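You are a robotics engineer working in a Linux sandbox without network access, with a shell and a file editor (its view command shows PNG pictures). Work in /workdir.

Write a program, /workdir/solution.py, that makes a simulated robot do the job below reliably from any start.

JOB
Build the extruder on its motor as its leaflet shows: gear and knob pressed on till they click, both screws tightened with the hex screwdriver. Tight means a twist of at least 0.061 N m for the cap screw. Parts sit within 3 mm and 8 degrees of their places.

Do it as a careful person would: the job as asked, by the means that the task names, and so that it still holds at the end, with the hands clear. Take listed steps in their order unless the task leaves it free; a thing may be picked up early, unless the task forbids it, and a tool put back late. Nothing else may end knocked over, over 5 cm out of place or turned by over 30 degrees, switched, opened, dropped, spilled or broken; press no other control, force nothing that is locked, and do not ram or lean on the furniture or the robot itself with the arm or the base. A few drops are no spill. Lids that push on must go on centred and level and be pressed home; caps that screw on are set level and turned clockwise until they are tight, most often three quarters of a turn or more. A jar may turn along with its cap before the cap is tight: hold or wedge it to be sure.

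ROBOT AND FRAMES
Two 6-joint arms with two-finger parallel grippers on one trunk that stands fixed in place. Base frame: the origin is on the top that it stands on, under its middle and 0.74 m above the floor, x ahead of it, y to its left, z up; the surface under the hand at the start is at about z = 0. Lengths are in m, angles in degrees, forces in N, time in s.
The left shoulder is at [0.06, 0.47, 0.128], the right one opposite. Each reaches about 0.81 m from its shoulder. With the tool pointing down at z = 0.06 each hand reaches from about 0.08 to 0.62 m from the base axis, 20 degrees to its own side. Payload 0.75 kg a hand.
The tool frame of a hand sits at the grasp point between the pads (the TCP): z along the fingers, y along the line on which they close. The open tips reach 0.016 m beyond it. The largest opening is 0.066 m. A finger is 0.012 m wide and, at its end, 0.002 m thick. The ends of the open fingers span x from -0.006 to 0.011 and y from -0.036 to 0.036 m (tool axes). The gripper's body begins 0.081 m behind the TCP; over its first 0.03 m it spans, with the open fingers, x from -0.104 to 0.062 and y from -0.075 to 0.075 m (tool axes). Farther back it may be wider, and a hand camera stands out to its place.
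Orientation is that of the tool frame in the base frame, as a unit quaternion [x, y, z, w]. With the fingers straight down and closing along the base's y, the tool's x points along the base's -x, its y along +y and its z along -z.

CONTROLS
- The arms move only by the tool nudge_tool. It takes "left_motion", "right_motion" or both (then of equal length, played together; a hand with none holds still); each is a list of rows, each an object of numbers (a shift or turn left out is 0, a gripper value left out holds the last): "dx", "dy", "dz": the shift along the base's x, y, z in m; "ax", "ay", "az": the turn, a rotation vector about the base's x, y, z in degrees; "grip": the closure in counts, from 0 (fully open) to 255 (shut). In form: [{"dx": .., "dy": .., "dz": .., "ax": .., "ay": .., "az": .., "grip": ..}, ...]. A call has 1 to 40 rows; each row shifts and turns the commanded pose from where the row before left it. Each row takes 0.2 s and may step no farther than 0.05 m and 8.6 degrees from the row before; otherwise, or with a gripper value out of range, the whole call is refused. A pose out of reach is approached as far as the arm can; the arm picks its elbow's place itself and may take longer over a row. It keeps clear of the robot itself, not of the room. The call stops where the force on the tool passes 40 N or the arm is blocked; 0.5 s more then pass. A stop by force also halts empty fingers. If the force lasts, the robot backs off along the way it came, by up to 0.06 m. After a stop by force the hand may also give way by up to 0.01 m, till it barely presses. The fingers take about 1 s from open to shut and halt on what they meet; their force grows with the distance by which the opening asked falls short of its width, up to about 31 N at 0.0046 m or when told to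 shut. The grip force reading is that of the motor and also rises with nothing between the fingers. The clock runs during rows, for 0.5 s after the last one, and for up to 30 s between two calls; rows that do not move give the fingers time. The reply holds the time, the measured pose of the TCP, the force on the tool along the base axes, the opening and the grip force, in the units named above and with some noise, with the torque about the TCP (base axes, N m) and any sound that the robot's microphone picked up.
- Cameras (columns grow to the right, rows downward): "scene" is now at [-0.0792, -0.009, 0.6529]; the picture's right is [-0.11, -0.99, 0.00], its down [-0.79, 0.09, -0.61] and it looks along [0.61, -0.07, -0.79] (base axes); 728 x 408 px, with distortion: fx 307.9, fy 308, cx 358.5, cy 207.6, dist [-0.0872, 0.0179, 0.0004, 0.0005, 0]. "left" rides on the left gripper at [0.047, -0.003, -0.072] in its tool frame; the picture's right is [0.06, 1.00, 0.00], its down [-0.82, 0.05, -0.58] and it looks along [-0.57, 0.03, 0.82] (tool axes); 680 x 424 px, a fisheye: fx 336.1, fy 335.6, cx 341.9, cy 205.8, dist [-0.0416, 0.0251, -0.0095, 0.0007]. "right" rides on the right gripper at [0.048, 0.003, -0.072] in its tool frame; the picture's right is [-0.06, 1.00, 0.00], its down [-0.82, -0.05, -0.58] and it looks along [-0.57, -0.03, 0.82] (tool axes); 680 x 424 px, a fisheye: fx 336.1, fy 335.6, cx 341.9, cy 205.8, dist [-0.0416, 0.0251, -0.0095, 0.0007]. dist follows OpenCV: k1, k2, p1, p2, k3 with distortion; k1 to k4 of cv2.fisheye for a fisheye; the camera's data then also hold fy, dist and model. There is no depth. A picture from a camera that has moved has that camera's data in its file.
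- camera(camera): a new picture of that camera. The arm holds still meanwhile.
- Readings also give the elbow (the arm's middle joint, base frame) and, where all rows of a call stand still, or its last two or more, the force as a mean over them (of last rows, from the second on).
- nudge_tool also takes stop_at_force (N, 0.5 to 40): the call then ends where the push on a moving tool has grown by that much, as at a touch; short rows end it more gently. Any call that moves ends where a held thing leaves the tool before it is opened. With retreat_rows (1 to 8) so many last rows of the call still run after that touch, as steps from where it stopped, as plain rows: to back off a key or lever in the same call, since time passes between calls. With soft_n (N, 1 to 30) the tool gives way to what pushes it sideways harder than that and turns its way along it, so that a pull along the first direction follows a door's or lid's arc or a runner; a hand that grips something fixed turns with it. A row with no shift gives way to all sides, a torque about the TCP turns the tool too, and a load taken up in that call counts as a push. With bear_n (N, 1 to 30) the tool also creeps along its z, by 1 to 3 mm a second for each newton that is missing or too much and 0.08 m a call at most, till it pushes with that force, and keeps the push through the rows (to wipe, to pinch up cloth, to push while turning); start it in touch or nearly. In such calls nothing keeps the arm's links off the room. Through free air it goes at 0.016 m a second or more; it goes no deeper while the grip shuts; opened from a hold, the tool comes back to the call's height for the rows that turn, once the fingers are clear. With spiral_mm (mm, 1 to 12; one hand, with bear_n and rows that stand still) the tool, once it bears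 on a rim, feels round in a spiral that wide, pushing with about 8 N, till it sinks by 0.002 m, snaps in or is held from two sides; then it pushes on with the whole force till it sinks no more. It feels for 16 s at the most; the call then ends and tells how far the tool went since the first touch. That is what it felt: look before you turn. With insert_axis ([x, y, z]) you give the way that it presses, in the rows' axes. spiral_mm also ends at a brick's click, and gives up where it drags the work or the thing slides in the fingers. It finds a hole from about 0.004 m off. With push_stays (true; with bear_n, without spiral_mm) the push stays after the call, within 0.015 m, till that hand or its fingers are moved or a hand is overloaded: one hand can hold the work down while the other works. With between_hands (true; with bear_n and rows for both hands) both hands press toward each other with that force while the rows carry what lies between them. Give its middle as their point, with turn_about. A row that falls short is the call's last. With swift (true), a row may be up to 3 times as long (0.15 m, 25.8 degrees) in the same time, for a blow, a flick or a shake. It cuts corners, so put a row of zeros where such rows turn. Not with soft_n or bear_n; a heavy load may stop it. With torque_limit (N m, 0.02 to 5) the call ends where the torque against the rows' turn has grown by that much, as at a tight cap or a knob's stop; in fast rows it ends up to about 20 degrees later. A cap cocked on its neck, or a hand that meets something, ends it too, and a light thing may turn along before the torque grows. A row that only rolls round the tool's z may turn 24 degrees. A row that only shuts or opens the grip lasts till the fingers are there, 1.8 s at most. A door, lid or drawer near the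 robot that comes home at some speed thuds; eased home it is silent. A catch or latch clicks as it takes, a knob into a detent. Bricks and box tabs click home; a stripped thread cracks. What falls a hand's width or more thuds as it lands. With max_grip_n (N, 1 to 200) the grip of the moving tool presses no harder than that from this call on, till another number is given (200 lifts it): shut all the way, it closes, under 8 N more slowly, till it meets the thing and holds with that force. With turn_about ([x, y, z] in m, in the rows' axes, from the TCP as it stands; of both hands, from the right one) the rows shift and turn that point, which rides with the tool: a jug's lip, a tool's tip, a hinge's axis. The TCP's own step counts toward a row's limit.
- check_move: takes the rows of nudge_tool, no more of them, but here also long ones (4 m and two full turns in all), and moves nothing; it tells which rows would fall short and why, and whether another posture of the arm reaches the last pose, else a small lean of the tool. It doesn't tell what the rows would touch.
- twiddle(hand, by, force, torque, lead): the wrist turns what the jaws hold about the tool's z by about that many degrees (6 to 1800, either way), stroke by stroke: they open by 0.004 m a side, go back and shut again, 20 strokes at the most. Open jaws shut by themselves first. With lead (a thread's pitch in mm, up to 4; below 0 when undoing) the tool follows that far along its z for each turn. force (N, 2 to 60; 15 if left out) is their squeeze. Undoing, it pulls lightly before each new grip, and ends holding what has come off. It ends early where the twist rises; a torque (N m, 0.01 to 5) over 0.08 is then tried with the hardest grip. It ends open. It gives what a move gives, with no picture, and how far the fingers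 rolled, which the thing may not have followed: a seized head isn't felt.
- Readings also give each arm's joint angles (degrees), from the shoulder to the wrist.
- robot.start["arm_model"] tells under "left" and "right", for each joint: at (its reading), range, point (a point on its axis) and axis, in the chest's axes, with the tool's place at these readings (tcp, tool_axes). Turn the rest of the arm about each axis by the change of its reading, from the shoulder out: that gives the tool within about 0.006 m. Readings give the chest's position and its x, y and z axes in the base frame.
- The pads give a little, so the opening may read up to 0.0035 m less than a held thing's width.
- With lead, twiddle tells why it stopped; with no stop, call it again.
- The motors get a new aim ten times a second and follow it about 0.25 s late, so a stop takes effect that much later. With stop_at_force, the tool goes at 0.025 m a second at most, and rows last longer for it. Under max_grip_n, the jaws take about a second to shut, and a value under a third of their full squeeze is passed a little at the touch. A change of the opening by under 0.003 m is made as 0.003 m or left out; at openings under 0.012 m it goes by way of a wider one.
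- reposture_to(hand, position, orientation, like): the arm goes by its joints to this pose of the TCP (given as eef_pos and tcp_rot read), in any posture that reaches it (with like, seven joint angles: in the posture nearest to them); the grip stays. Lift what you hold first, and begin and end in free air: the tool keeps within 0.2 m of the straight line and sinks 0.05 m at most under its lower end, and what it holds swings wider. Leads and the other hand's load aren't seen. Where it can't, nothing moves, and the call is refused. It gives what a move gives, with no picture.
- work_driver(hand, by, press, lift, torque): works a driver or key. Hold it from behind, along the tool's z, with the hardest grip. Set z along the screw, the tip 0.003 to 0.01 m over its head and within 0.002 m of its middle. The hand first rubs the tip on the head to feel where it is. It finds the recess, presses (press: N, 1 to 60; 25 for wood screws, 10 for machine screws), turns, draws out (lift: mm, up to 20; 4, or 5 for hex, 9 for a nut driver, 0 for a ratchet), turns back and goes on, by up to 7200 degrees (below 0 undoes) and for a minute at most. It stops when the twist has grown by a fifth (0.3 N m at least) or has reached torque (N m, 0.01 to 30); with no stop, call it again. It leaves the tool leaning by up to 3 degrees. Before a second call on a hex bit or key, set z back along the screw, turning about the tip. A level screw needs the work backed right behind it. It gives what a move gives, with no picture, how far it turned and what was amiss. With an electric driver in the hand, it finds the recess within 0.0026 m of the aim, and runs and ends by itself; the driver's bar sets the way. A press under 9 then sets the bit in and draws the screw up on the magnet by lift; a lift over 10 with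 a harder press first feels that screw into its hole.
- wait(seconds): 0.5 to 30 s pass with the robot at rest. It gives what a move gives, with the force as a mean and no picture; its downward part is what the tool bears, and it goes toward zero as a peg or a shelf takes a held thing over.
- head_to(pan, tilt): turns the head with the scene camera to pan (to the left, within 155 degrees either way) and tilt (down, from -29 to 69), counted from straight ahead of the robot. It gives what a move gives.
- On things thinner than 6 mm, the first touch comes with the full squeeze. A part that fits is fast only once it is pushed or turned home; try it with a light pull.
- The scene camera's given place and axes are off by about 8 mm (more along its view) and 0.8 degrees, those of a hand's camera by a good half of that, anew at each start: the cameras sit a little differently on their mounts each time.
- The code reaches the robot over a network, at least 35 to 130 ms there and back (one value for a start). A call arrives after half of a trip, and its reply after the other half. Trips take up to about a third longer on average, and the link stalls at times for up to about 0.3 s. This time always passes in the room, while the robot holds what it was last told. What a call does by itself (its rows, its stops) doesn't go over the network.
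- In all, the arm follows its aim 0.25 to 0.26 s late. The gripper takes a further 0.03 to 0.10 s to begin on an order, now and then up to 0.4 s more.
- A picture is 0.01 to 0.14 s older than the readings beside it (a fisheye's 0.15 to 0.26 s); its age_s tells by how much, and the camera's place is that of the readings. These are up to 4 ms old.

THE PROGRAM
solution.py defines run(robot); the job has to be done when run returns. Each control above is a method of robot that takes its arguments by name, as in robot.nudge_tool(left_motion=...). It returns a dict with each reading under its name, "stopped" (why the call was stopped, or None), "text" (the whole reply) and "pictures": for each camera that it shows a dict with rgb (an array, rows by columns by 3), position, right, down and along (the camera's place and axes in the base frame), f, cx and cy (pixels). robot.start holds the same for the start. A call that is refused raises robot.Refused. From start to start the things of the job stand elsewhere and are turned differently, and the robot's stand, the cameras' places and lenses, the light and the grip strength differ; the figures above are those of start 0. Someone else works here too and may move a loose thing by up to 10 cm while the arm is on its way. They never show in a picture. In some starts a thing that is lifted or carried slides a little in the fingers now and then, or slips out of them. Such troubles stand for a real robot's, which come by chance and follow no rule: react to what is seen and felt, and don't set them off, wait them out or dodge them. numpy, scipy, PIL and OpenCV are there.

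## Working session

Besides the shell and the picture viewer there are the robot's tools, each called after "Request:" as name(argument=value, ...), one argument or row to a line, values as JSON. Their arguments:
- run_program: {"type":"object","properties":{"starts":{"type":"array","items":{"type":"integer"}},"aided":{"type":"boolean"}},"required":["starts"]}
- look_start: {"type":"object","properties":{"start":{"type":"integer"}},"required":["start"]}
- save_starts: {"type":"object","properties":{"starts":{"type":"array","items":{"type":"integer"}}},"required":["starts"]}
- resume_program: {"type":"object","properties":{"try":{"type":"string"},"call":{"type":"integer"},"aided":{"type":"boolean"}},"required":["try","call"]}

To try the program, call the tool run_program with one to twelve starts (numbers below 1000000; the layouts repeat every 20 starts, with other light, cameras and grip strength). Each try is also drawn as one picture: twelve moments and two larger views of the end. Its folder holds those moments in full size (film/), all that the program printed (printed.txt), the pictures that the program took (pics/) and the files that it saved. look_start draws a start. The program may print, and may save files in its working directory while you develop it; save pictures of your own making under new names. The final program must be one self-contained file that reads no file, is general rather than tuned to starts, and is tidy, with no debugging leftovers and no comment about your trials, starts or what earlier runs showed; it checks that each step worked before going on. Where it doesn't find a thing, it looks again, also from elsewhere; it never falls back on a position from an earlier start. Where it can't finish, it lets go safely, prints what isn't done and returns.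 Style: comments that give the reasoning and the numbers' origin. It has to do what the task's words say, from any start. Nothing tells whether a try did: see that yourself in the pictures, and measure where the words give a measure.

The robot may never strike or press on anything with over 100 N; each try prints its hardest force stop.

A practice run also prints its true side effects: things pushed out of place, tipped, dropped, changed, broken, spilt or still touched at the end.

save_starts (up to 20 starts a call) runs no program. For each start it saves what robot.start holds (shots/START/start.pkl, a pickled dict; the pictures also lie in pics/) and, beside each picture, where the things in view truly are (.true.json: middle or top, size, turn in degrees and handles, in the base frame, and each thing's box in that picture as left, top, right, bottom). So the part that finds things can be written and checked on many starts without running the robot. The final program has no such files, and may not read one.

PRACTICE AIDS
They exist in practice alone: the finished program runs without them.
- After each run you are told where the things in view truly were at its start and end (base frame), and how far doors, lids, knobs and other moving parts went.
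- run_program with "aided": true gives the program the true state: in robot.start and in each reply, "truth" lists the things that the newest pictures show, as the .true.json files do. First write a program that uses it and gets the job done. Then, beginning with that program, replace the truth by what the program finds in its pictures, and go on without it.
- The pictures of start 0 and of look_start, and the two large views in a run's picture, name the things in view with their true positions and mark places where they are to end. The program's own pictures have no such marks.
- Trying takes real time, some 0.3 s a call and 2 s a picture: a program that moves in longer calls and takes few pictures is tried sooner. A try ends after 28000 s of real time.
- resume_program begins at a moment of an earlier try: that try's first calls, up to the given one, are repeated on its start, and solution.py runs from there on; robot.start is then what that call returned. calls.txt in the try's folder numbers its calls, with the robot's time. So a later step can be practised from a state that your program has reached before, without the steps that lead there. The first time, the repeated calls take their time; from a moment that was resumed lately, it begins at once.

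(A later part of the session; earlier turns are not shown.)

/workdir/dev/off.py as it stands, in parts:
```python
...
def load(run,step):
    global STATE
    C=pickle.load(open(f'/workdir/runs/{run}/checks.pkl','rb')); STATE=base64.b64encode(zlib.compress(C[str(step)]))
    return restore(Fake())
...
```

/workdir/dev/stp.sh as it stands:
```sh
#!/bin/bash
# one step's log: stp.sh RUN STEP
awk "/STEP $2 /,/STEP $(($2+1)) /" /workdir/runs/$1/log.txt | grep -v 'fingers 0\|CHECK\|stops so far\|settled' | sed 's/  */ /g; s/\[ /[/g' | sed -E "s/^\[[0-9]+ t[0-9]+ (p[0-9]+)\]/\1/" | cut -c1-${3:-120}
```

```bash
cd /workdir; cat dev/slip.py; cat dev/show.py; cat dev/lib.py | head -80
```

```text
# ---- injected slips ----
KINDS = ['body', 'bush', 'lever', 'spring', 'gear', 'bearing', 'cover', 'screw', 'driver', 'knob']
PENDING, COUNT = [], 3
_init, _follow, _attempt = Builder.__init__, Arm.follow, Builder.attempt
def init(self, robot):
    _init(self, robot)
    rng = np.random.default_rng(int(1e4 * sum(np.abs(robot.start['left_eef_pos']))) + int(1e4 * robot.start['right_eef_pos'][0]))
    PENDING[:] = [str(k) for k in rng.choice(KINDS, COUNT, replace=False, p=np.array([1, 1.2, 0.8, 1.2, 1.2, 1, 1, 1.2, 1, 1.2]) / 10.8)]; print('slips:', PENDING)
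def follow(self, goals):
    if self.load and self.load.name in PENDING and sys._getframe(1).f_code.co_name == 'travel' and len(goals) > 6:
        PENDING.remove(self.load.name); _follow(self, goals[:min(int(np.random.default_rng(CLOCK[1]).integers(2, 8)), len(goals) // 2)])
        note('INJECT', self.load.name, self.load.at[:3, 3], 'hand tilt', tilt_of(self.tips.at @ DOWN))
        self.open_to(min(OPEN, self.held + 8)); self.rest(0.5); self.width = 0; self.check_load()
    _follow(self, goals)
def attempt(self, name, step):
    def timed():
        if CLOCK[0] > 3000 and name not in ('let go', 'park'): raise Unfinished('time')
        return step()
    return _attempt(self, name, timed)
Builder.__init__, Arm.follow, Builder.attempt = init, follow, attempt
from lib import *
SH=dict(motor=MOTOR,body=BODY,bush=BUSH,lever=LEVER,spring=SPRING,gear=GEAR,bearing=BEARING,cover=COVER,screw=SCREW,knob=KNOB,driver=DRIVER,holder=HOLDER)
def shots(run):
    log,S=pickle.load(open(f'/workdir/runs/{run}/log.pkl','rb')); return runpics(run),S
def view_of(P,s):
    v=View(loadpic(P[s['pic']-1])); v.free=np.unpackbits(s['free'])[:v.free.size].reshape(v.free.shape); return v
if __name__=='__main__':
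    P,S=shots(sys.argv[1]); ims=[]
    for a in sys.argv[2:]:
        n,name,k=(a.split(':')+['',''])[:3]; k=int(k or 2); ss=[s for s in S if s['pic']==int(n)]
        if not ss: ims.append(label(draw(View(loadpic(P[int(n)-1])),[],k=k,size=360//k,centre=(340,170)),a)); continue
        last={s['name']:s for s in ss}; v=view_of(P,ss[0]); m=[s for s in last.values() if s['name']==name] or ss[-1:]
        c=v.project(moved(m[0]['fit'],SH[m[0]['name']].middle))
        ims.append(label(draw(v,[(SH[s['name']],s['fit']) for s in m+[s for s in last.values() if s is not m[0]]],k=k,size=360//k,centre=np.clip(c,0,v.size)),f"{n} {m[0]['name']} {m[0]['score']:.2f}"))
    grid(ims,min(len(ims),3))
import glob, json, pickle, sys, os, time
for f in sorted(glob.glob('/workdir/src/*.py')):
    exec(compile(open(f).read(), f, 'exec'))
np.set_printoptions(precision=2, suppress=True, linewidth=180)
def loadpic(path):
    path = path.replace('.png', '')
    d = json.load(open(path + '.json')); d['rgb'] = cv2.imread(path + '.png')[..., ::-1].copy(); return d
def runpics(run): return [f for f in sorted(glob.glob(f'/workdir/runs/{run}/pics/*.png'), key=lambda f: int(os.path.basename(f).split('_')[0])) if not os.path.basename(f).startswith('000')]
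def draw(v, items, k=3, size=None, gain=1.3, centre=None, others=()):
    pts = [v.outline(s, at, [o for o in list(items) + list(others) if o[1] is not at])[1] for s, at in items]
    allp = np.concatenate(pts) if pts else np.zeros((0, 2))
    c = centre if centre is not None else ((allp.min(0) + allp.max(0)) / 2 if len(allp) else v.centre)
    size = size or 480 // k
    o = np.round(np.array(c) - size / 2).astype(int)
    im = cv2.copyMakeBorder(v.rgb, 400, 400, 400, 400, cv2.BORDER_CONSTANT)[o[1] + 400:o[1] + 400 + size, o[0] + 400:o[0] + 400 + size]
    im = cv2.resize((255 * (im / 255.) ** (1 / gain)).astype(np.uint8), None, fx=k, fy=k, interpolation=cv2.INTER_CUBIC)
    for p, col in zip(pts, [(0, 255, 0), (255, 0, 255), (0, 255, 255), (255, 255, 0), (255, 128, 0)] * 4):
        for q in p: cv2.circle(im, tuple(np.round(((q - o + 0.5) * k - 0.5) * 16).astype(int)), 14, col, -1, cv2.LINE_AA, 4)
    return np.ascontiguousarray(im[::-1, ::-1, ::-1] if v.fisheye else im[..., ::-1])
def label(im, s): cv2.putText(im, str(s), (4, 16), 0, 0.5, (0, 255, 255), 1, cv2.LINE_AA); return im
def grid(ims, cols, out='/workdir/dev/a.png'):
    ims = list(ims)
    while len(ims) % cols: ims.append(np.zeros_like(ims[0]))
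    cv2.imwrite(out, np.vstack([np.hstack(ims[i:i + cols]) for i in range(0, len(ims), cols)]))
def pri(*s): return np.diag(1/np.square(np.array(s,float)))
VERBOSE=[0]
def note(*a):
    if VERBOSE[0]: print('   ',*(f'{x:.2f}' if isinstance(x,float) else x for x in a))
```

```bash
cd /workdir/dev; python3 show.py 037_start67 132:driver:1 144:driver:1 145:driver:1 146:driver:1 137:driver:1 161:driver:1; cat ../src/40_parts.py | grep -n -i -B2 -A8 driver
```

```text
37-SCREW = Shape([Post(0, 0, 2.26, 0.3, 30.6), Post(0, 0, 4.05, 30.6, 35)], spacing=0.6)
38-KNOB = Shape([Post(0, 0, 13.2, 0, 13.4)], rings=[(0, 0, 4.4, 0)], spacing=0.9)
39:DRIVER = Shape([Solid(np.r_[polygon(6, 6.8, 60.3), polygon(6, 13.7, 70.2), polygon(6, 13.7, 135.2), polygon(6, 9.85, 143.1)]),
40-                Post(0, 0, 1.9, 0, 60.3)], spacing=1.5)
41-HOLDER = Shape([box(-19.8, 19.8, -21.7, 99.5, 0, 2.9), box(-9.07, 9.07, 31.9, 91.5, 2.9, 18.9),
42-                box(-11.75, 11.75, -11.75, 11.75, 2.9, 43.1)], rings=[(0, 21.9, 3.9, 4.1), (0, 0, 2.73, 43.1)], spacing=1.5)
43:SOCKETS = (79.7, 45.8)            # where the screws stand along the holder, from the driver's hole
44-
45-# Their colours, as View.tint gives them.
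46-RED, BLUE, GREEN, YELLOW = (0.8, 0, 0), (-0.4, 0.47, 0), (-0.62, -0.45, 0), (0.22, -0.9, 0)
47-WHITE, GREY, BLACK = (0, 0, 0.26), (0, 0, -0.7), (0, 0, -1.7)
48-
49-# The hand is described from the middle of the fingertips' ends, which lies here in the tool's frame.
50-TIPS = pose((3.8, 0, 14.5))
51-# A finger's inner face has a far edge, an end, and beside that a near outer edge; y counts outwards.
```

View /workdir/dev/a.png

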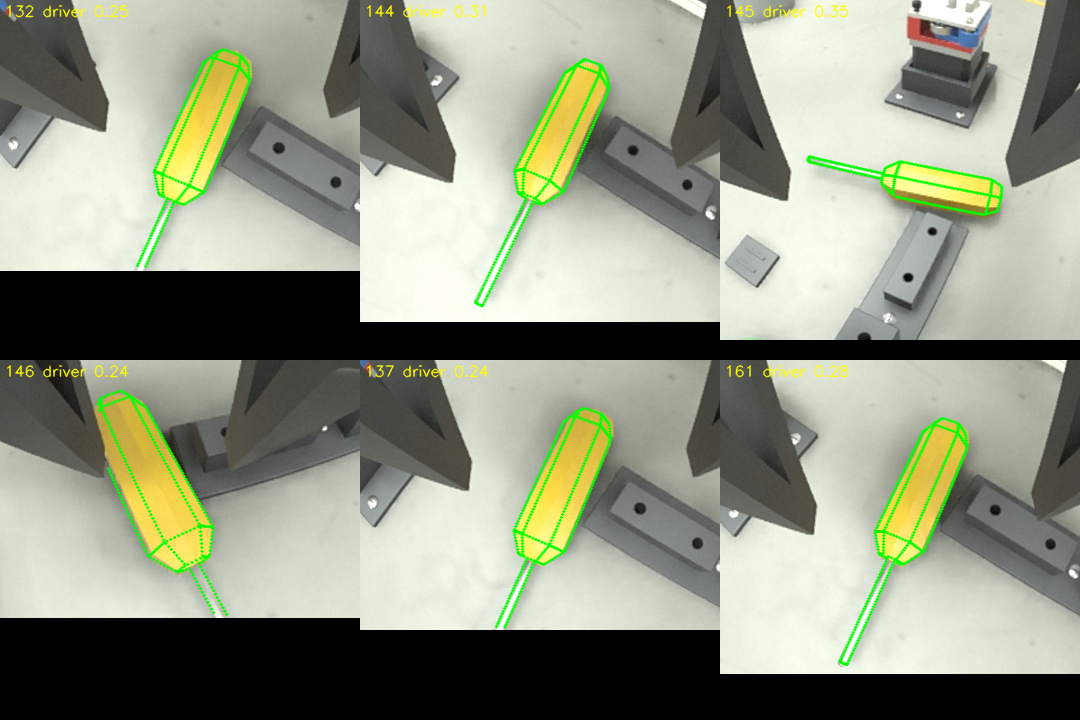

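```bash
cd /workdir; cat src/30_view.py
```

```text
# ---------------------------------------------------------------------------------------------
# Pictures: projecting shapes into them and fitting a shape's pose to the edges seen
# ---------------------------------------------------------------------------------------------

NARROW, WIDE = (2, 1.5, 1, 1), (3, 2.5, 2, 1.5, 1, 1)      # how many pixels off a fit looks for edges, round by round


class View:
    """One picture with its lens. Poses handed to it are in the camera's frame."""

    def __init__(self, picture, camera=None):
        self.rgb, self.camera = np.ascontiguousarray(picture['rgb']), camera
        self.size = np.array(self.rgb.shape[1::-1])
        self.focal = np.array([picture['f'], picture['fy']], float)
        self.centre = np.array([picture['cx'], picture['cy']], float)
        self.dist = np.array(picture['dist'], float)
        self.fisheye = picture['model'] == 'fisheye'
        u, _, v = np.linalg.svd(np.array([picture['right'], picture['down'], picture['along']], float).T)
        self.told = pose(1000 * np.array(picture['position'], float), u @ v)
        self.smooth = cv2.GaussianBlur(self.rgb.astype(np.float32), (0, 0), 0.7)
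        self.free = np.ones(self.rgb.shape[:2], np.uint8)
        if self.fisheye:
            # The lens's picture ends in a black circle about 1.03 focal lengths from its middle.
            self.free[:] = 0
            cv2.circle(self.free, tuple(int(c) for c in self.centre), int(self.focal[0]), 1, -1)
        self.free[:3] = self.free[-3:] = self.free[:, :3] = self.free[:, -3:] = 0
        self.lens, self._maps, self._tint = self.free.copy(), None, None

    def unmasked(self):
        """The same picture without the fingers' mask, for what lies between them."""
        view = copy(self)
        view.free, view._maps = self.lens, None
        return view

    def project(self, points):
        k = self.dist
        if self.fisheye:
            off = length(points[..., :2])
            angle = np.minimum(np.arctan2(off, points[..., 2]), 1.6)
            s = angle ** 2
            scale = angle * (1 + s * (k[0] + s * (k[1] + s * (k[2] + s * k[3])))) / np.maximum(off, 1e-9)
            flat = points[..., :2] * scale[..., None]
        else:
            flat = points[..., :2] / np.maximum(points[..., 2:], 1.0)
            x, y, s = flat[..., 0], flat[..., 1], np.sum(flat ** 2, -1)
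            flat = (flat * (1 + s * (k[0] + s * (k[1] + s * k[4])))[..., None]
                    + np.stack([2 * k[2] * x * y + k[3] * (s + 2 * x * x), k[2] * (s + 2 * y * y) + 2 * k[3] * x * y], -1))
        return flat * self.focal + self.centre

    def rays(self, pixels):
        flat = ((np.reshape(pixels, (-1, 1, 2)) - self.centre) / self.focal).astype(float)
        undo = cv2.fisheye.undistortPoints if self.fisheye else cv2.undistortPoints
        return unit(np.c_[undo(flat, np.eye(3), self.dist)[:, 0], np.ones(len(flat))])

    def shows(self, pixels):
        """Which pixels lie in the picture and clear of the fingers."""
        at = np.clip(np.round(pixels), 0, self.size - 1).astype(int)
        return self.free[at[..., 1], at[..., 0]] > 0

    def colours(self, pixels):
        pixels = np.float32(pixels)
        return cv2.remap(self.smooth, pixels[..., 0], pixels[..., 1], cv2.INTER_CUBIC, borderMode=cv2.BORDER_REPLICATE)

    def tint(self):
        """The colours against the table's, as logarithms: red over green, blue over green, and
        brightness. The table is the commonest grey where the picture shows the work area; its
        brightness may change smoothly across the picture."""
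        if self._tint is None:
            red, green, blue = np.moveaxis(np.log(self.smooth + 5), -1, 0)
            tint = np.stack([red - green, blue - green, (red + green + blue) / 3], -1)
            u, v = np.meshgrid(*(np.linspace(-1, 1, n, dtype=np.float32) for n in self.size))
            terms = np.stack([u ** 0, u, v, u * u, u * v, v * v], -1)
            pixels = np.argwhere(self.free[::6, ::6]) * 6
            at = self.camera.at
            rays = self.rays(pixels[:, ::-1]) @ at[:3, :3].T
            hits = at[:3, 3] - rays * at[2, 3] / np.minimum(rays[:, 2:], -0.001)
            grey = length(tint[tuple(pixels.T)][:, :2]) < 0.2
            work = grey & (np.abs(hits[:, 0] - 270) < 230) & (np.abs(hits[:, 1]) < 480)
            pixels = tuple(pixels[work if work.sum() > 100 else grey].T)
            tint -= np.median(tint[pixels], axis=0)
            light = np.zeros(6)
            for spread in (0.15, 0.1, 0.07, 0.05):
                weighted = terms[pixels].T * np.exp(-0.5 * ((tint[pixels][:, 2] - terms[pixels] @ light) / spread) ** 2)
                light = np.linalg.solve(weighted @ terms[pixels] + 3 * np.eye(6), weighted @ tint[pixels][:, 2])
            tint[..., 2] -= terms @ np.float32(light)
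            self._tint = tint
        return self._tint

    def outline(self, shape, at, others=()):
        """The shape's edge points in view: in its own frame, as pixels, with the edges' normals, and
        with the room along the normal, either way, till halfway to the next parallel edge."""
        points, along, seen, fold = shape.edges(inverse(at)[:3, 3])
        for other, other_at in others:
            into = inverse(other_at)
            seen[seen] = ~other.hides(moved(into @ at, points[seen]), into[:3, 3], 0.7)
        pixels = self.project(moved(at, points))
        step = self.project(moved(at, points + 0.1 * along)) - pixels
        # An edge that points almost at the camera has no direction in the picture.
        seen &= self.shows(pixels) & (length(step) * length(moved(at, points)) > 0.025 * self.focal[0])
        points, pixels, fold = points[seen], pixels[seen], fold[seen]
        normals = unit(step[seen]) @ [[0, 1], [-1, 0]]
        near = cKDTree(pixels).query_pairs(8, output_type='ndarray')
        i, j = np.r_[near, near[:, ::-1]].T
        across = np.sum((pixels[j] - pixels[i]) * normals[i], 1)
        beside = ((np.abs(np.sum(normals[i] * normals[j], 1)) > 0.95) & (length(points[i] - points[j]) > 0.9)
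                  & (length(pixels[j] - pixels[i]) ** 2 - across ** 2 < 6) & (np.abs(across) > 0.4))
        room = np.tile([-99.0, 99.0], (len(points), 1))
        np.maximum.at(room[:, 0], i[beside & (across < 0)], across[beside & (across < 0)] / 2)
        np.minimum.at(room[:, 1], i[beside & (across > 0)], across[beside & (across > 0)] / 2)
        # A fold within two pixels of a parallel edge runs into it.
        keep = ~fold | (np.abs(room).min(1) > 1.0)
        return points[keep], pixels[keep], normals[keep], room[keep]

    def nearest_edges(self, pixels, normals, spread):
        """How far along each normal the likeliest edge lies, and a weight for how clear it is."""
        offsets = np.arange(-np.ceil(2.5 * spread) - 1.5, np.ceil(2.5 * spread) + 1.6, 0.5)
        line = pixels[:, None] + offsets[:, None] * normals[:, None]
        sideways = normals[:, None] @ [[0, 1], [-1, 0]]
        colours = (self.colours(line - sideways) + self.colours(line) + self.colours(line + sideways)) / 3
        slope = length(colours[:, 2:] - colours[:, :-2])
        # Steps count in relation to the brightness, so that dark things on dark count too.
        contrast = (slope / (length(colours[:, 1:-1]) + 70))[:, 1:-1]
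        left, middle, right = slope[:, :-2], slope[:, 1:-1], slope[:, 2:]
        peak = (middle >= left) & (middle > right) & self.shows(line[:, 2:-2])
        places = offsets[2:-2] + 0.25 * (right - left) / np.maximum(2 * middle - left - right, 1e-6)
        clear = peak * contrast ** 2 / (contrast ** 2 + 0.045 ** 2)
        best = np.arange(len(pixels)), np.argmax(clear * np.exp(-0.5 * (places / spread) ** 2), axis=1)
        return np.where(clear[best] > 0, places[best], 0.0), clear[best]

    def fit(self, shape, start, expected, prior, others, spreads):
        """Moves the pose from the start till the shape's edges lie on the picture's. The prior is the
        inverse covariance (shift and turn, in the shape's axes) of the expected pose."""
        at = start
        for spread in spreads:
            points, pixels, normals, room = self.outline(shape, at, others)
            if len(points) < 8:
                return Fit(at)
            found, clear = self.nearest_edges(pixels, normals, spread)
            own = (found > room[:, 0]) & (found < room[:, 1]) | (spread > 2)
            shifting = np.stack([np.sum((self.project(moved(at, points + 0.01 * axis)) - pixels) * normals, 1)
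                                 for axis in np.eye(3)], 1) / 0.01
            slopes = np.c_[shifting, np.radians(np.cross(points, shifting))]
            away, step = twist_of(inverse(expected) @ at), np.zeros(6)
            for _ in range(3):
                # Neighbouring points err together, so each counts as good to a pixel only.
                weight = own * clear / (1 + ((found - slopes @ step) / (0.6 * spread)) ** 2) ** 2
                information = slopes.T @ (slopes * weight[:, None])
                pull = slopes.T @ (weight * found)
                step = np.linalg.solve(information + prior, pull - prior @ away)
            at = at @ twist(step)
        support = clear * np.exp(-0.5 * ((found - slopes @ step) / 0.8) ** 2)
        return Fit(at, float(support.mean()), len(points), information, pull - information @ step)

    def direction_maps(self):
        """For eight directions, how clear an edge across that direction lies at each pixel."""
        if self._maps is None:
            across, down = (cv2.Sobel(self.smooth, cv2.CV_32F, i, 1 - i, scale=0.125) for i in (1, 0))
            xx, xy, yy = (np.einsum('ijk,ijk->ij', a, b) for a, b in ((across, across), (across, down), (down, down)))
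            energy = xx + yy + 1e-6
            contrast = energy / (np.sqrt(np.einsum('ijk,ijk->ij', self.smooth, self.smooth)) + 70) ** 2
            clear = contrast / (contrast + 0.045 ** 2) * self.free
            self._maps = []
            for angle in np.arange(8) * np.pi / 8:
                c, s = float(np.cos(angle)), float(np.sin(angle))
                share = (c * c * xx + 2 * c * s * xy + s * s * yy) / energy
                self._maps.append(cv2.GaussianBlur(np.float32(clear * share ** 4), (0, 0), 1.0))
        return self._maps

    def silhouette(self, shape, at):
        mask = np.zeros_like(self.free)
        for solid in shape.solids:
            pixels = np.clip(self.project(moved(at, solid.corners)), -2000, 2000)
            cv2.fillConvexPoly(mask, cv2.convexHull(np.int32(16 * pixels)), 1, shift=4)
        return mask

    def shifts(self, shape, at, reach, others, paint, count=2):
        """Slides the shape over the picture, up to reach pixels, and gives the poses at which its
        outline lies best on edges and its silhouette takes in most of the paint."""
        _, pixels, normals, _ = self.outline(shape, at, others)
        if len(pixels) < 8:
            return []
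        maps, total = self.direction_maps(), np.zeros((2 * reach + 1,) * 2, np.float32)
        kinds = np.round(np.arctan2(normals[:, 1], normals[:, 0]) * 8 / np.pi).astype(int) % 8
        every = max(1, len(pixels) // 150)
        for (u, v), kind in zip(np.round(pixels[::every]).astype(int), kinds[::every]):
            patch = maps[kind][max(v - reach, 0):v + reach + 1, max(u - reach, 0):u + reach + 1]
            top, left = max(reach - v, 0), max(reach - u, 0)
            total[top:top + patch.shape[0], left:left + patch.shape[1]] += patch
        total /= len(pixels[::every])
        if paint is not None:
            mask = self.silhouette(shape, at)
            u, v, width, height = cv2.boundingRect(mask)
            if width:
                around = np.pad(paint, reach)[v:v + height + 2 * reach, u:u + width + 2 * reach]
                total += cv2.matchTemplate(around, np.float32(mask[v:v + height, u:u + width]), cv2.TM_CCORR)
        middle, results = pixels.mean(0), []
        for _ in range(count):
            _, score, _, (u, v) = cv2.minMaxLoc(total)
            cv2.circle(total, (u, v), 5, -9, -1)
            before, after = self.rays([middle, middle + (u - reach, v - reach)])
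            swing = pose(rotation=turn(np.degrees(np.cross(before, after))))
            results.append((score, pose((swing @ at)[:3, 3], at[:3, :3])))
        return results

    def find(self, shape, starts, prior, reach, others=(), paint=None):
        """The best fit that any of the starting poses leads to."""
        leads, spreads = [(at, at) for at in starts], NARROW
        if reach > 3 or len(starts) > 1:
            found = [(score, at, start) for start in starts for score, at in self.shifts(shape, start, int(np.clip(reach, 6, 80)), others, paint)]
            leads = [lead[1:] for lead in sorted(found, key=lambda lead: -lead[0])[:3 + min(len(starts) // 2, 5)]]
            spreads = WIDE
        fits = [self.fit(shape, at, start, prior, others, spreads) for at, start in leads]
        for fit in fits * (paint is not None):
            fit.match = float(np.sum(paint * self.silhouette(shape, fit.at)))
        return max(fits, key=lambda fit: fit.merit(fits), default=Fit(starts[0]))


class Fit:
    """A fitted pose, the share of its edge points that the picture bears out, their number, and
    what the picture alone says: an inverse covariance and its pull on the pose. The match is 1
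    if the whole silhouette has the thing's colour, and -1 if none of it has."""

    def __init__(self, at, score=0.0, count=0, information=np.zeros((6, 6)), pull=np.zeros(6)):
        self.at, self.score, self.count, self.information, self.pull, self.match = at, score, count, information, pull, 0.0

    def merit(self, rivals=()):
        """Few edge points fit by chance more easily than many. So where a rival pose shows more of
        them, the missing ones count at what chance gives, a score of 0.15."""
        return 0.15 + (self.score - 0.15) * self.count / max(fit.count + 1e-9 for fit in (self, *rivals)) + self.match


def likeness(tint, colour):
    """From -1 to 1, how much each tint is of that colour, with 0 halfway from the table's."""
    colour = np.array(colour)
    share = tint @ colour / (colour @ colour)
    astray = length(tint[..., :2] - share[..., None] * colour[:2]) / (0.25 + 0.2 * np.abs(share) * length(colour[:2]))
    return np.float32(2 * np.clip(2 * share - 0.5, 0, 1) * np.exp(-astray ** 4) - 1)
```

```bash
cd /workdir; dev/stp.sh 037_start56 11 130 | grep -v 'lead driver\|see holder' | grep -n 'SETB\|PLAN\|GRAB\|DOWN\|took\|INJ\|held' | head -50; echo; dev/stp.sh 037_start52 11 130 | grep 'SETB\|PLAN\|GRAB\|DOWN\|took\|INJ\|held\|placed\|lower' | head -50
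```

```text
7:p118 took driver [0.82 0.01 0.23 0.07 0.16 -0.22] width 23.10
11:p119 held [0.17 -0.05 -14.48 0.01 -0.26 0.12] 23.10
12:p119 INJECT driver [329.79 -103.89 106.58] hand tilt 0.80
14:p119 SETBACK tighten a screw the driver slipped out of the fingers
29:p130 PLAN driver right 18.21 best put 13.34 lean 75.00 tilt 92.83
32:p132 SETBACK tighten a screw the driver is not where it was
38:p135 PLAN driver right 17.47 best put 13.35 lean 71.00 tilt 93.06
41:p137 SETBACK tighten a screw the driver is not where it was
47:p140 PLAN driver right 18.37 best put 13.35 lean 75.00 tilt 92.08
49:p141 SETBACK tighten a screw the driver is not where it was
69:p155 PLAN driver right 18.08 best put 13.35 lean 75.00 tilt 92.91
72:p157 SETBACK tighten a screw the driver is not where it was
78:p160 PLAN driver right 18.95 best put 13.36 lean 75.00 tilt 89.47
82:p163 took driver [-0.92 0.2 0.8 0.14 -0.06 -0.15] width 26.40
83:p163 SETBACK tighten a screw the fingers shut to 26.4 mm on the driver
98:p174 PLAN driver right 18.07 best put 13.38 lean 75.00 tilt 92.10
102:p177 took driver [-0.38 0.14 -0.52 0.34 -0.42 0.09] width 26.70
103:p177 SETBACK tighten a screw the fingers shut to 26.7 mm on the driver
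116:p188 PLAN driver right 17.39 best put 13.38 lean 71.00 tilt 91.96
120:p191 took driver [0.05 0.61 -0.45 0.32 -0.45 0.07] width 26.40
121:p191 SETBACK tighten a screw the fingers shut to 26.4 mm on the driver
134:p202 PLAN driver right 20.56 best put 13.39 lean 75.00 tilt 92.36
135:p202 GRAB right 1.43 (0, 0, 0) from top 92.00 tilt 0.49
139:p205 took driver [0.6 0.6 0.42 -0.11 -0.35 0.2 ] width 25.10
143:p206 held [-0.19 0.11 -12.23 0.03 0.58 -0.08] 25.10
144:p206 DOWN 9.82 [118.54 49.23 11.87] tilt 90.00 fall 4.00 hand 1.07
163:p219 PLAN driver right 15.35 best put 13.39 lean 71.00 tilt 90.53
167:p222 took driver [-0.4 0.05 0.45 -0.24 -0.07 -0.22] width 26.70
168:p222 SETBACK tighten a screw the fingers shut to 26.7 mm on the driver
182:p231 PLAN driver right 15.57 best put 13.38 lean 71.00 tilt 89.71
186:p234 took driver [-0.19 1.57 0.45 -0.13 -0.05 -0.13] width 26.70
187:p234 SETBACK tighten a screw the fingers shut to 26.7 mm on the driver
199:p243 PLAN driver right 15.76 best put 13.38 lean 71.00 tilt 89.33
203:p246 took driver [0.54 0.83 0.32 -0.29 0.2 -0.05] width 26.80
204:p246 SETBACK tighten a screw the fingers shut to 26.8 mm on the driver
218:p255 PLAN driver right 15.78 best put 13.38 lean 71.00 tilt 89.52
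222:p258 took driver [-0.16 0.08 0.56 -0.1 -0.05 -0.17] width 26.70
223:p258 SETBACK tighten a screw the fingers shut to 26.7 mm on the driver

p127 took driver [-0.06 -0.13 0.61 -0.12 -0.23 -0.31] width 23.40
p128 held [-0.04 0.16 -14.53 0.9 0.13 0.21] 23.40
p128 INJECT driver [340.48 -192.38 78.68] hand tilt 1.81
p128 SETBACK tighten a screw the driver slipped out of the fingers
p131 PLAN driver right 20.32 best put 13.30 lean 71.00 tilt 95.21
p131 GRAB right 5.74 (0, 0, 0) from top 92.00 tilt 3.40
p132 SETBACK tighten a screw the driver is not where it was
p134 PLAN driver right 19.28 best put 12.66 lean 71.00 tilt 95.55
p137 took driver [1.33 -0.26 1. 0.17 0.08 -0.28] width 25.10
p138 held [-0.21 0.16 -12.25 -0.02 0.12 0.21] 25.10
p140 lower -0.57 lag -0.57 push -0.17
p141 lowered [-0.03 -0.6 6.08 -0.56 0.01 0.25]
p142 placed driver [0. 0. 0. 0. 0. 0.] False
p143 placed driver [-0.27 -0.66 -0.87 -3. -0.08 -28.64] True
p147 took driver [-1.25 1.39 -0.02 -0.2 -0.04 -0.55] width 23.30
p148 held [-0.22 0.1 0.17 0.04 -0.12 0.18] 23.30
```

```bash
cd /workdir; grep -n -B7 -A2 'no way there' runs/037_start72/log.txt | grep -v 'CHECK\|stops so far' | sed 's/  */ /g' | cut -c1-150 | head -60; grep -n -i 'no way\|refus' runs/037_start72/calls.txt | head; grep -n 'reposture' runs/037_start72/calls.txt | sed -n '1,40p' | cut -c1-260
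```

```text
742-[1031 t1682 p169] see lever 0.34 71 m 0.00 [ 0.06 0.02 0.04 0.01 -0. -0.04] 0.0s
743-[1031 t1682 p169] see lever 0.40 56 m 0.00 [-13.39 1.57 -0.01 -0.06 0.02 -13.52] 0.3s
744-[1031 t1682 p169] see screw 0.66 35 m 0.00 [-0.01 0.06 0.04 -0.03 -0. -0. ] 0.0s
745-[1031 t1682 p169] tip -0.30 1.928973 astray 2.53 hover 8.26
746-[1034 t1688 p169] landed 3 [-0.47 0.6 0.35] lead [ 0. 0. -0.25 -0.05 0.22 0. ]
747-[1035 t1689 p169] feel [ 0.46 -0.07 -2.87] -0.01 11.10
748-[1037 t1696 p169] stroke 2 miss 0 axis 0.40 aim [0.56 0.06] z -1.77
749:[1039 t1697 p169] SETBACK tighten a screw it found no way there; nothing moved
750-[1043 t1706 p170] see driver 0.56 293 m 0.32 [ 0.26 -0.17 1.26 -0.04 -0.14 -0.02] 0.3s
751-[1043 t1706 p170] see motor 0.77 430 m 0.00 [ 0.17 0.56 0.53 0.16 -0.04 -0.03] 0.0s
--
770-[1060 t1728 p172] see lever 0.35 70 m 0.00 [ 0.07 0.03 0.05 0.03 -0.01 0.07] 0.3s
771-[1060 t1728 p172] see screw 0.78 35 m 0.00 [ 0.09 0.08 0.06 -0.05 0.06 -0.01] 0.0s
772-[1060 t1728 p172] tip -0.20 1.8649653 astray 0.55 hover 8.16
773-[1063 t1733 p172] landed 3 [-0.15 -0.42 1.88] lead [ 0.01 0. -0.14 -0.03 0.2 0. ]
774-[1064 t1734 p172] feel [ 0.44 0.13 -0.97] -0.03 6.00
775-[1065 t1735 p172] feel [ 0.47 -0.17 -2.78] 0.01 9.20
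776-[1067 t1742 p172] stroke 0 miss 0 axis 0.85 aim [ 0.19 -0.07] z -2.40
777:[1069 t1743 p172] SETBACK tighten a screw it found no way there; nothing moved
778-[1073 t1752 p173] see driver 0.61 293 m 0.32 [ 0.18 0.57 1.09 0.26 -0.12 0.09] 0.3s
779-[1073 t1752 p173] see motor 0.77 432 m 0.00 [ 0.5 0.58 0.18 0.12 -0.09 -0.13] 0.0s
--
800-[1087 t1770 p175] see lever 0.34 70 m 0.00 [ 0.01 0.09 0.01 -0.01 -0.01 0.02] 0.0s
801-[1087 t1770 p175] see lever 0.35 70 m 0.00 [ 0.08 0.08 -0. -0.02 0.01 -0.74] 0.3s
802-[1087 t1770 p175] see screw 0.83 34 m 0.00 [ 0.09 0.16 0.13 -0.09 0.06 -0.01] 0.0s
803-[1087 t1770 p175] tip -0.20 1.7585169 astray 0.49 hover 8.82
804-[1089 t1774 p175] landed 2 [-0.06 0.07 -0.1 ] lead [0.02 0. 0.01 0.02 0.06 0. ]
805-[1090 t1775 p175] feel [ 0.17 -0.12 -2.69] 0.01 9.10
806-[1092 t1783 p175] stroke 0 miss 0 axis 0.52 aim [ 0.07 -0.05] z -2.97
807:[1094 t1784 p175] SETBACK tighten a screw it found no way there; nothing moved
808-[1098 t1793 p176] see driver 0.60 293 m 0.32 [-0.3 0.71 0.88 0.36 0.13 -0.01] 0.3s
809-[1098 t1793 p176] see motor 0.78 418 m 0.00 [-0.23 0.25 0.66 0.02 -0.01 -0.15] 0.0s
--
831-[1111 t1810 p178] see lever 0.42 56 m 0.00 [-13.38 1.79 -0.01 -0.06 0.02 -13.55] 0.2s
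832-[1111 t1810 p178] see screw 0.63 34 m 0.00 [-0.09 0.04 0.04 -0.03 -0.06 0. ] 0.0s
833-[1111 t1810 p178] tip 0.00 1.9365437 astray 1.38 hover 9.78
834-[1114 t1815 p178] landed 3 [ 0.03 -0.41 0.86] lead [ 0.05 0. -0.05 0.02 0.04 0. ]
835-[1115 t1816 p178] feel [ 0.65 -0.36 -1.21] 0.03 6.30
836-[1116 t1817 p178] feel [ 0.58 -0.38 -2.67] 0.05 7.80
837-[1118 t1824 p178] stroke 0 miss 0 axis 0.21 aim [ 0.23 -0.15] z -3.57
838:[1120 t1825 p178] SETBACK tighten a screw it found no way there; nothing moved
839-[1124 t1834 p179] see driver 0.55 300 m 0.32 [-1.6 5.53 0.68 2.76 0.78 0.09] 0.3s
840-[1124 t1834 p179] SLIDE -0.61
806:806 1304.3 s reposture_to
825:825 1332.5 s reposture_to
836:836 1352.2 s reposture_to
846:846 1370.2 s reposture_to
859:859 1392.8 s reposture_to
871:871 1414.1 s reposture_to
885:885 1438.6 s reposture_to
993:993 1617.0 s reposture_to
1017:1017 1657.0 s reposture_to
1027:1027 1676.5 s reposture_to
1044:1044 1708.2 s reposture_to
1073:1073 1754.2 s reposture_to
1097:1097 1795.5 s reposture_to
1122:1122 1836.0 s reposture_to
1254:1254 2079.0 s reposture_to
```

```bash
cd /workdir; dev/stp.sh 037_start72 1 200 | head -40; cat src/15_arm.py; cat dev/wrap.py
```

```text
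p9 STEP 1 put in the body
p11 see body 0.60 435 m 0.94 [0.4 1.07 0.25 -0.04 -0.2 -20.72] 1.4s
p11 lead body (0, 0, 0) 0.60 0.98
p11 see body 0.60 434 m 0.93 [0.05 -0.03 0.19 -0.09 -0.18 0. ] 0.1s
p11 PLAN body left 0.50 best put 0.41 lean 0.00 tilt 0.03
p12 see body 0.67 402 m 0.96 [0.16 0.74 1.12 -0. 0.18 -0.01] 0.1s
p13 see body 0.61 400 m 0.96 [-0.48 0.4 0.84 0. 0.23 -0.1 ] 0.1s
p13 ! nudge_tool stopped in row 9 (left hand): the force on the tool passed its limit at 48 N (the readings are from after the stop); the commanded pose is now the measured one | stopped in row 9 (lef
p13 SETBACK put in the body stopped in row 9 (left hand): the force on the tool passed its limit at 48 N (the readings are from after the stop); the commanded pose is now the measured one
p14 see body 0.65 432 m 0.93 [0.41 0.84 0.08 -0.1 -0.24 -20.49] 0.6s
p14 lead body (0, 0, 0) 0.65 0.98
p14 see body 0.65 432 m 0.94 [0.04 -0.03 0.07 -0.15 -0.22 0.02] 0.2s
p14 PLAN body left 0.49 best put 0.39 lean 0.00 tilt 0.04
p15 see body 0.68 399 m 0.95 [-0.25 0.02 0.72 -0.02 0.14 0.11] 0.1s
p16 see body 0.63 400 m 0.96 [-0.17 0.14 0.59 0.02 0.23 0. ] 0.1s
p17 see body 0.50 354 m 0.95 [-0.88 -0.74 0.42 -0.17 0.21 0.52] 0.1s
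p17 took body [0.67 1.39 -0.38 -0.11 -0.1 0.21] width 57.90
p18 see body 0.64 388 m 0.38 [-0.32 0.01 1.91 0.03 0.37 -0.15] 0.3s
p18 see body 0.64 388 m 0.38 [-0.31 0.01 1.92 0.02 0.33 -0.16] 0.3s
p18 see body 0.64 388 m 0.38 [-0.31 0.01 1.92 0.02 0.33 -0.16] 2.5s
p18 held [-0.68 0. -8.55 0.01 -0.02 0.07] 57.90
p19 see body 0.67 388 m 0.37 [-0.84 -0.06 1.23 -0.04 0.23 -0.11] 0.2s
p19 see motor 0.80 424 m 0.00 [-0.59 0.41 -0.39 -0.05 0.09 0.04] 0.1s
p20 see body 0.67 388 m 0.37 [-0.82 -0.05 1.04 -0.09 0.1 -0.06] 0.2s
p20 see motor 0.83 395 m 0.00 [0.03 -0.05 -0.01 -0.09 -0.02 -0.03] 0.0s
p20 grip [-0.59 0.02 -8.85 0.04 0.06 0.11] doubt [0.42 0.25 0.58 0.38 0.37 0.3 ]
p20 lower -0.43 lag -0.43 push 4.31
p20 lowered [1.1 0.72 -0.43 -0.14 -0.11 -0.15]
p21 see motor 0.70 456 m 0.00 [0.02 -0.08 -0.12 -0.09 0.08 -0. ] 0.1s
p21 see body 0.68 311 m 0.00 [0.14 0.52 0.48 -0.1 0.24 -0.25] 0.1s
p21 placed body [0.1 0.46 0.47 -0.01 0.12 -0.19] True
p21 STEP 2 put in the bush


# ---------------------------------------------------------------------------------------------
# The arms' geometry, from robot.start["arm_model"]
# ---------------------------------------------------------------------------------------------

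SHOULDERS = {'left': np.array([60.0, 470.0, 128.0]), 'right': np.array([60.0, -470.0, 128.0])}
UPPER_ARM, FOREARM, HAND = np.array([60.0, 0.0, 300.0]), 300.0, 199.7
AXES = (2, 1, 1, 2, 1, 2)      # waist, shoulder, elbow, forearm roll, wrist pitch, tool roll
STRETCH = 594.0      # of 606 with the elbow straight, where the arm can no longer be steered
# Short of the joints' stops, of the head's mast, and of a straight wrist, where the two rolls swing round.
LOWEST, HIGHEST = np.array([[-83, -100, 5, -120, 18, -165], [83, 67, 170, 120, 121, 165]])
DOWN = pose(rotation=np.diag([-1.0, 1.0, -1.0]))      # fingers straight down, closing along y


def links(hand, joints):
    """The frames after each of the six joints, and last the tool's."""
    frames, frame = [], pose(SHOULDERS[hand])
    steps = ((0, 0, 0), (0, 0, 0), UPPER_ARM, (0, 0, 0), (0, 0, FOREARM), (0, 0, 0))
    for step, axis, angle in zip(steps, AXES, joints):
        frame = frame @ pose(step, turn(angle * np.eye(3)[axis]))
        frames.append(frame)
    return frames + [frame @ pose((0, 0, HAND))]


def tool_at(hand, joints):
    return links(hand, joints)[-1]


def joints_for(hand, tool):
    """The joint angles that put the tool there, with the elbow up and the wrist bent forwards."""
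    wrist = moved(tool, (0, 0, -HAND)) - SHOULDERS[hand]
    upper, kink = length(UPPER_ARM), np.arctan2(UPPER_ARM[0], UPPER_ARM[2])
    bend = np.arccos(np.clip((wrist @ wrist - upper ** 2 - FOREARM ** 2) / (2 * upper * FOREARM), -1, 1))
    lean = np.arctan2(length(wrist[:2]), wrist[2]) - np.arctan2(FOREARM * np.sin(bend), upper + FOREARM * np.cos(bend))
    waist, shoulder, elbow = np.degrees([np.arctan2(wrist[1], wrist[0]), lean - kink, bend + kink])
    rest = (turn((0, 0, waist)) @ turn((0, shoulder + elbow, 0))).T @ tool[:3, :3]
    roll, pitch, spin = np.degrees([np.arctan2(rest[1, 2], rest[0, 2]), np.arccos(np.clip(rest[2, 2], -1, 1)),
                                    np.arctan2(rest[2, 1], -rest[2, 0])])
    return np.array([waist, shoulder, elbow, roll, pitch, spin])


def stretch(hand, tool):
    """How far the wrist is from the shoulder."""
    return length(moved(tool, (0, 0, -HAND)) - SHOULDERS[hand])


def drawn_in(hand, tool, limit):
    """The pose, leant about its origin towards the shoulder as far as it takes to keep that stretch."""
    back, home = -tool[:3, 2], SHOULDERS[hand] - tool[:3, 3]
    allowed = np.arccos(np.clip((HAND ** 2 + home @ home - limit ** 2) / (2 * HAND * length(home)), -1, 1))
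    excess = max(0.0, np.degrees(np.arccos(back @ unit(home)) - allowed))
    return pose(tool[:3, 3], turn(excess * unit(np.cross(back, home))) @ tool[:3, :3])


def strain(hand, tool):
    """How awkward a pose is for the arm: about 1 when it is plainly so, infinite out of reach."""
    joints = joints_for(hand, tool)
    if stretch(hand, tool) > STRETCH or np.any(joints < LOWEST) or np.any(joints > HIGHEST):
        return np.inf
    return ((max(0.0, stretch(hand, tool) - 550) / 40) ** 2 + (joints[3] / 70) ** 2 + (25 / joints[4]) ** 4
            + (max(0.0, joints[4] - 103) / 12) ** 2 + (joints[5] / 170) ** 4)


def droop(hand, joints, push=0.0):
    """How far past its command each joint comes to rest under the weight of the links beyond it, less
    an upward push on the tool, in N."""
    frames, torques = links(hand, joints), np.zeros(6)
    for link, centre, kilos in ((1, (20, 0, 200), 0.8), (2, (0, 0, 100), 0.32), (3, (0, 0, 250), 0.41), (5, (-10, 0, 85), 1.0),
                                (5, (0, 0, HAND), -push / 9.81)):
        for joint, frame in enumerate(frames[:link + 1]):
            lever = (moved(frames[link], centre) - frame[:3, 3]) / 1000
            torques[joint] += np.cross(lever, (0, 0, -9.81 * kilos)) @ frame[:3, AXES[joint]]
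    return torques * (0, 0.13, 0.12, 0.47, 0, 0)      # degrees for each N m, from commands against readings


# ---- development wrapper ----
import pickle, sys, time, traceback
np.set_printoptions(precision=2, suppress=True, linewidth=200)
LOG, SHOTS, CLOCK = [], [], [0.0, 0, 0]
def note(*a):
    LOG.append(f'[{CLOCK[1]:3d} t{CLOCK[0]:.0f} p{CLOCK[2]}] ' + ' '.join(f'{x:.2f}' if isinstance(x, float) else str(x) for x in a))
class Rec:
    def __init__(s, robot): s.r, s.log = robot, []; s.start = robot.start; s.Refused = robot.Refused; s.truth = robot.start.get('truth')
    def __getstate__(s): return {}
    def __getattr__(s, n):
        if n.startswith('__'): raise AttributeError(n)
        def f(**kw):
            CLOCK[1] += 1; r = getattr(s.r, n)(**kw); CLOCK[0] = r.get('time', CLOCK[0]); CLOCK[2] += n == 'camera'
            s.log.append((n, kw, {k: v for k, v in r.items() if k != 'pictures'}))
            if r.get('truth'): s.truth = r['truth']
            extra = [l for l in r.get('text', '').split('\n') if not l.startswith(('stops so far', 'time', 'left', 'right', 'chest', 'head')) and l]
            if n != 'camera' and (extra or r.get('stopped')): note('  !', n, r.get('stopped'), '|', ' / '.join(extra)[:500])
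            return r
        return f
_search = Cell.search
def search(self, view, thing, paint=None, screens=(), *more):
    before = inverse(view.camera.at) @ thing.at
    t = time.process_time(); fit = _search(self, view, thing, paint, screens, *more)
    d = pose(rotation=thing.at[:3, :3]); off = twist_of(d @ inverse(before) @ fit.at @ inverse(d))
    note('   see', thing.name, fit.score, fit.count, 'm', float(fit.match), off, f'{time.process_time() - t:.1f}s')
    free = np.packbits(view.free)
    if SHOTS and np.array_equal(SHOTS[-1]['free'], free): free = SHOTS[-1]['free']
    SHOTS.append(dict(pic=CLOCK[2], name=thing.name, fit=fit.at, score=fit.score, count=fit.count, before=before, camera=view.camera.at,
                      free=free, all={t.name: inverse(view.camera.at) @ t.at for t in self.things if t.known}, scene=not view.fisheye,
                      tips=[inverse(view.camera.at) @ at for _, at in screens], held=[a.load.name for a in self.arms if a.load]))
    return fit
Cell.search = search
CHECKS, STEP = {}, [0]
def checkpoint(cell, name):
    fr = cell.world.frames; ix = lambda f: None if f is None else fr.index(f)
    keep = ('local', 'joints', 'known', 'seated', 'upset')
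    CHECKS[name] = pickle.dumps(dict(call=CLOCK[1], step=STEP[0], cov=cell.world.cov, frames=[(ix(f.parent), {k: v for k, v in f.__dict__.items() if k in keep}) for f in fr],
        arms=[({k: getattr(a, k) for k in ('joints', 'width', 'force', 'command', 'lead', 'way', 'moves', 'held', 'slid')}, ix(a.load)) for a in cell.arms],
        obstacles=None if cell.distances is None else np.packbits(cell.distances < 0),
        start={k: v if k != 'pictures' else {c: dict(p, rgb=np.zeros((8, 8, 3), np.uint8)) for c, p in v.items()} for k, v in cell.robot.start.items() if k != 'truth'}))
    note('CHECKPOINT', name)
def restore(robot):
    import base64, zlib
    st = pickle.loads(zlib.decompress(base64.b64decode(STATE))); robot.start = st['start']; CLOCK[1] = st['call']; STEP[0] = st['step']
    cell = Builder(robot); fr = cell.world.frames; cell.world.cov = st['cov']
    for f, (p, d) in zip(fr, st['frames']): f.parent = None if p is None else fr[p]; f.__dict__.update(d)
    for a, (d, l) in zip(cell.arms, st['arms']): a.__dict__.update(d); a.load = None if l is None else fr[l]
    if st['obstacles'] is not None:
        m = np.unpackbits(st['obstacles'])[:CELLS[..., 0].size * len(LEVELS)].reshape(*CELLS.shape[:2], -1)
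        sp = lambda mask: CELL * cv2.distanceTransform(np.uint8(mask), cv2.DIST_L2, 5)
        cell.distances = np.stack([sp(m[..., i] == 0) - sp(m[..., i] > 0) for i in range(len(LEVELS))], -1)
    return cell
STATE, LAST, HOOK, PRE = None, 99, None, None
def run(robot):
    robot = Rec(robot); t0 = time.process_time()
    try:
        builder = restore(robot) if STATE and robot.start['time'] > 1 else Builder(robot)
        steps = builder.steps()
        if PRE and CLOCK[1]: PRE(builder)
        if HOOK: return HOOK(builder)
        try:
            while STEP[0] < min(len(steps), LAST + 1):
                checkpoint(builder, str(STEP[0])); note('STEP', STEP[0], steps[STEP[0]][0])
                builder.attempt(*steps[STEP[0]]); STEP[0] += 1
            print('Built.')
        except Unfinished as reason:
            print(f'Giving up at step {STEP[0]}: {reason}.'); note('UNFINISHED', reason)
        builder.withdraw()
    except Exception:
        note(traceback.format_exc()); print(traceback.format_exc()[-700:])
    finally:
        print(f'sim {CLOCK[0]:.0f} s, {CLOCK[1]} calls, {CLOCK[2]} pictures, cpu {time.process_time() - t0:.0f} s')
        open('log.txt', 'w').write('\n'.join(LOG) + '\n'); pickle.dump((robot.log, SHOTS), open('log.pkl', 'wb')); pickle.dump(CHECKS, open('checks.pkl', 'wb'))
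```

```bash
cd /workdir/dev; cat > t8.py <<'E'
from lib import *
log,S=pickle.load(open('/workdir/runs/037_start72/log.pkl','rb'))
i=[k for k,(n,kw,r) in enumerate(log) if r.get('stopped') and '48 N' in r['stopped']][0]
for n,kw,r in log[i-7:i+3]:
    rows=kw.get('left_motion',[])
    print(n,len(rows),np.array(r['left_eef_pos'])*1000,r['left_wrist_force'],r['left_width'], np.sum([[1000*x.get(k,0) for k in('dx','dy','dz')] for x in rows],0) if rows else '')
print(np.array([[x.get(k,0)*(1000 if k[0]=='d' else 1) for k in('dx','dy','dz','ax','ay','az')] for x in log[i][1]['left_motion']]))
for n,kw,r in log[i+3:i+40]:
    rows=kw.get('left_motion',[])
    if rows and r['left_eef_pos'][2]<0.06: print(n,len(rows),np.array(r['left_eef_pos'])*1000,r['left_wrist_force'],r['left_width'])
# refusals
for k,(n,kw,r) in enumerate(log):
    if n=='reposture_to': print(k,kw['hand'],np.round(kw['position'],3),np.round(kw['like'],1), r['time']-log[k-1][2]['time'])
E
python3 t8.py; python3 show.py 037_start72 13:body:1 16:body:1 17:body:1
```

```text
nudge_tool 7 [218.7 147.2  45.3] [-0.6, -0.5, 3.4] 0.066 [ 0.45 -0.58  0.3 ]
nudge_tool 7 [219.  146.9  45.4] [1.8, -1.3, 2.4] 0.066 [-0.28 -0.24  0.02]
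nudge_tool 7 [217.4 147.3  45. ] [-0.4, -0.8, 2.4] 0.066 [-0.3  -0.15 -0.01]
nudge_tool 7 [216.3 146.2  45.3] [0.2, -0.9, 2.0] 0.066 [ 0.02 -0.23  0.07]
nudge_tool 7 [217.  145.9  45.9] [-0.2, -0.5, 2.3] 0.066 [ 0.24 -0.01  0.01]
wait 0 [217.  146.1  45.7] [0.8, -1.7, 1.9] 0.066 Traceback (most recent call last):
  File "/workdir/dev/t8.py", line 6, in <module>
    print(n,len(rows),np.array(r['left_eef_pos'])*1000,r['left_wrist_force'],r['left_width'], np.sum([[1000*x.get(k,0) for k in('dx','dy','dz')] for x in rows],0) if rows else '')
                               ~^^^^^^^^^^^^^^^^
KeyError: 'left_eef_pos'
```

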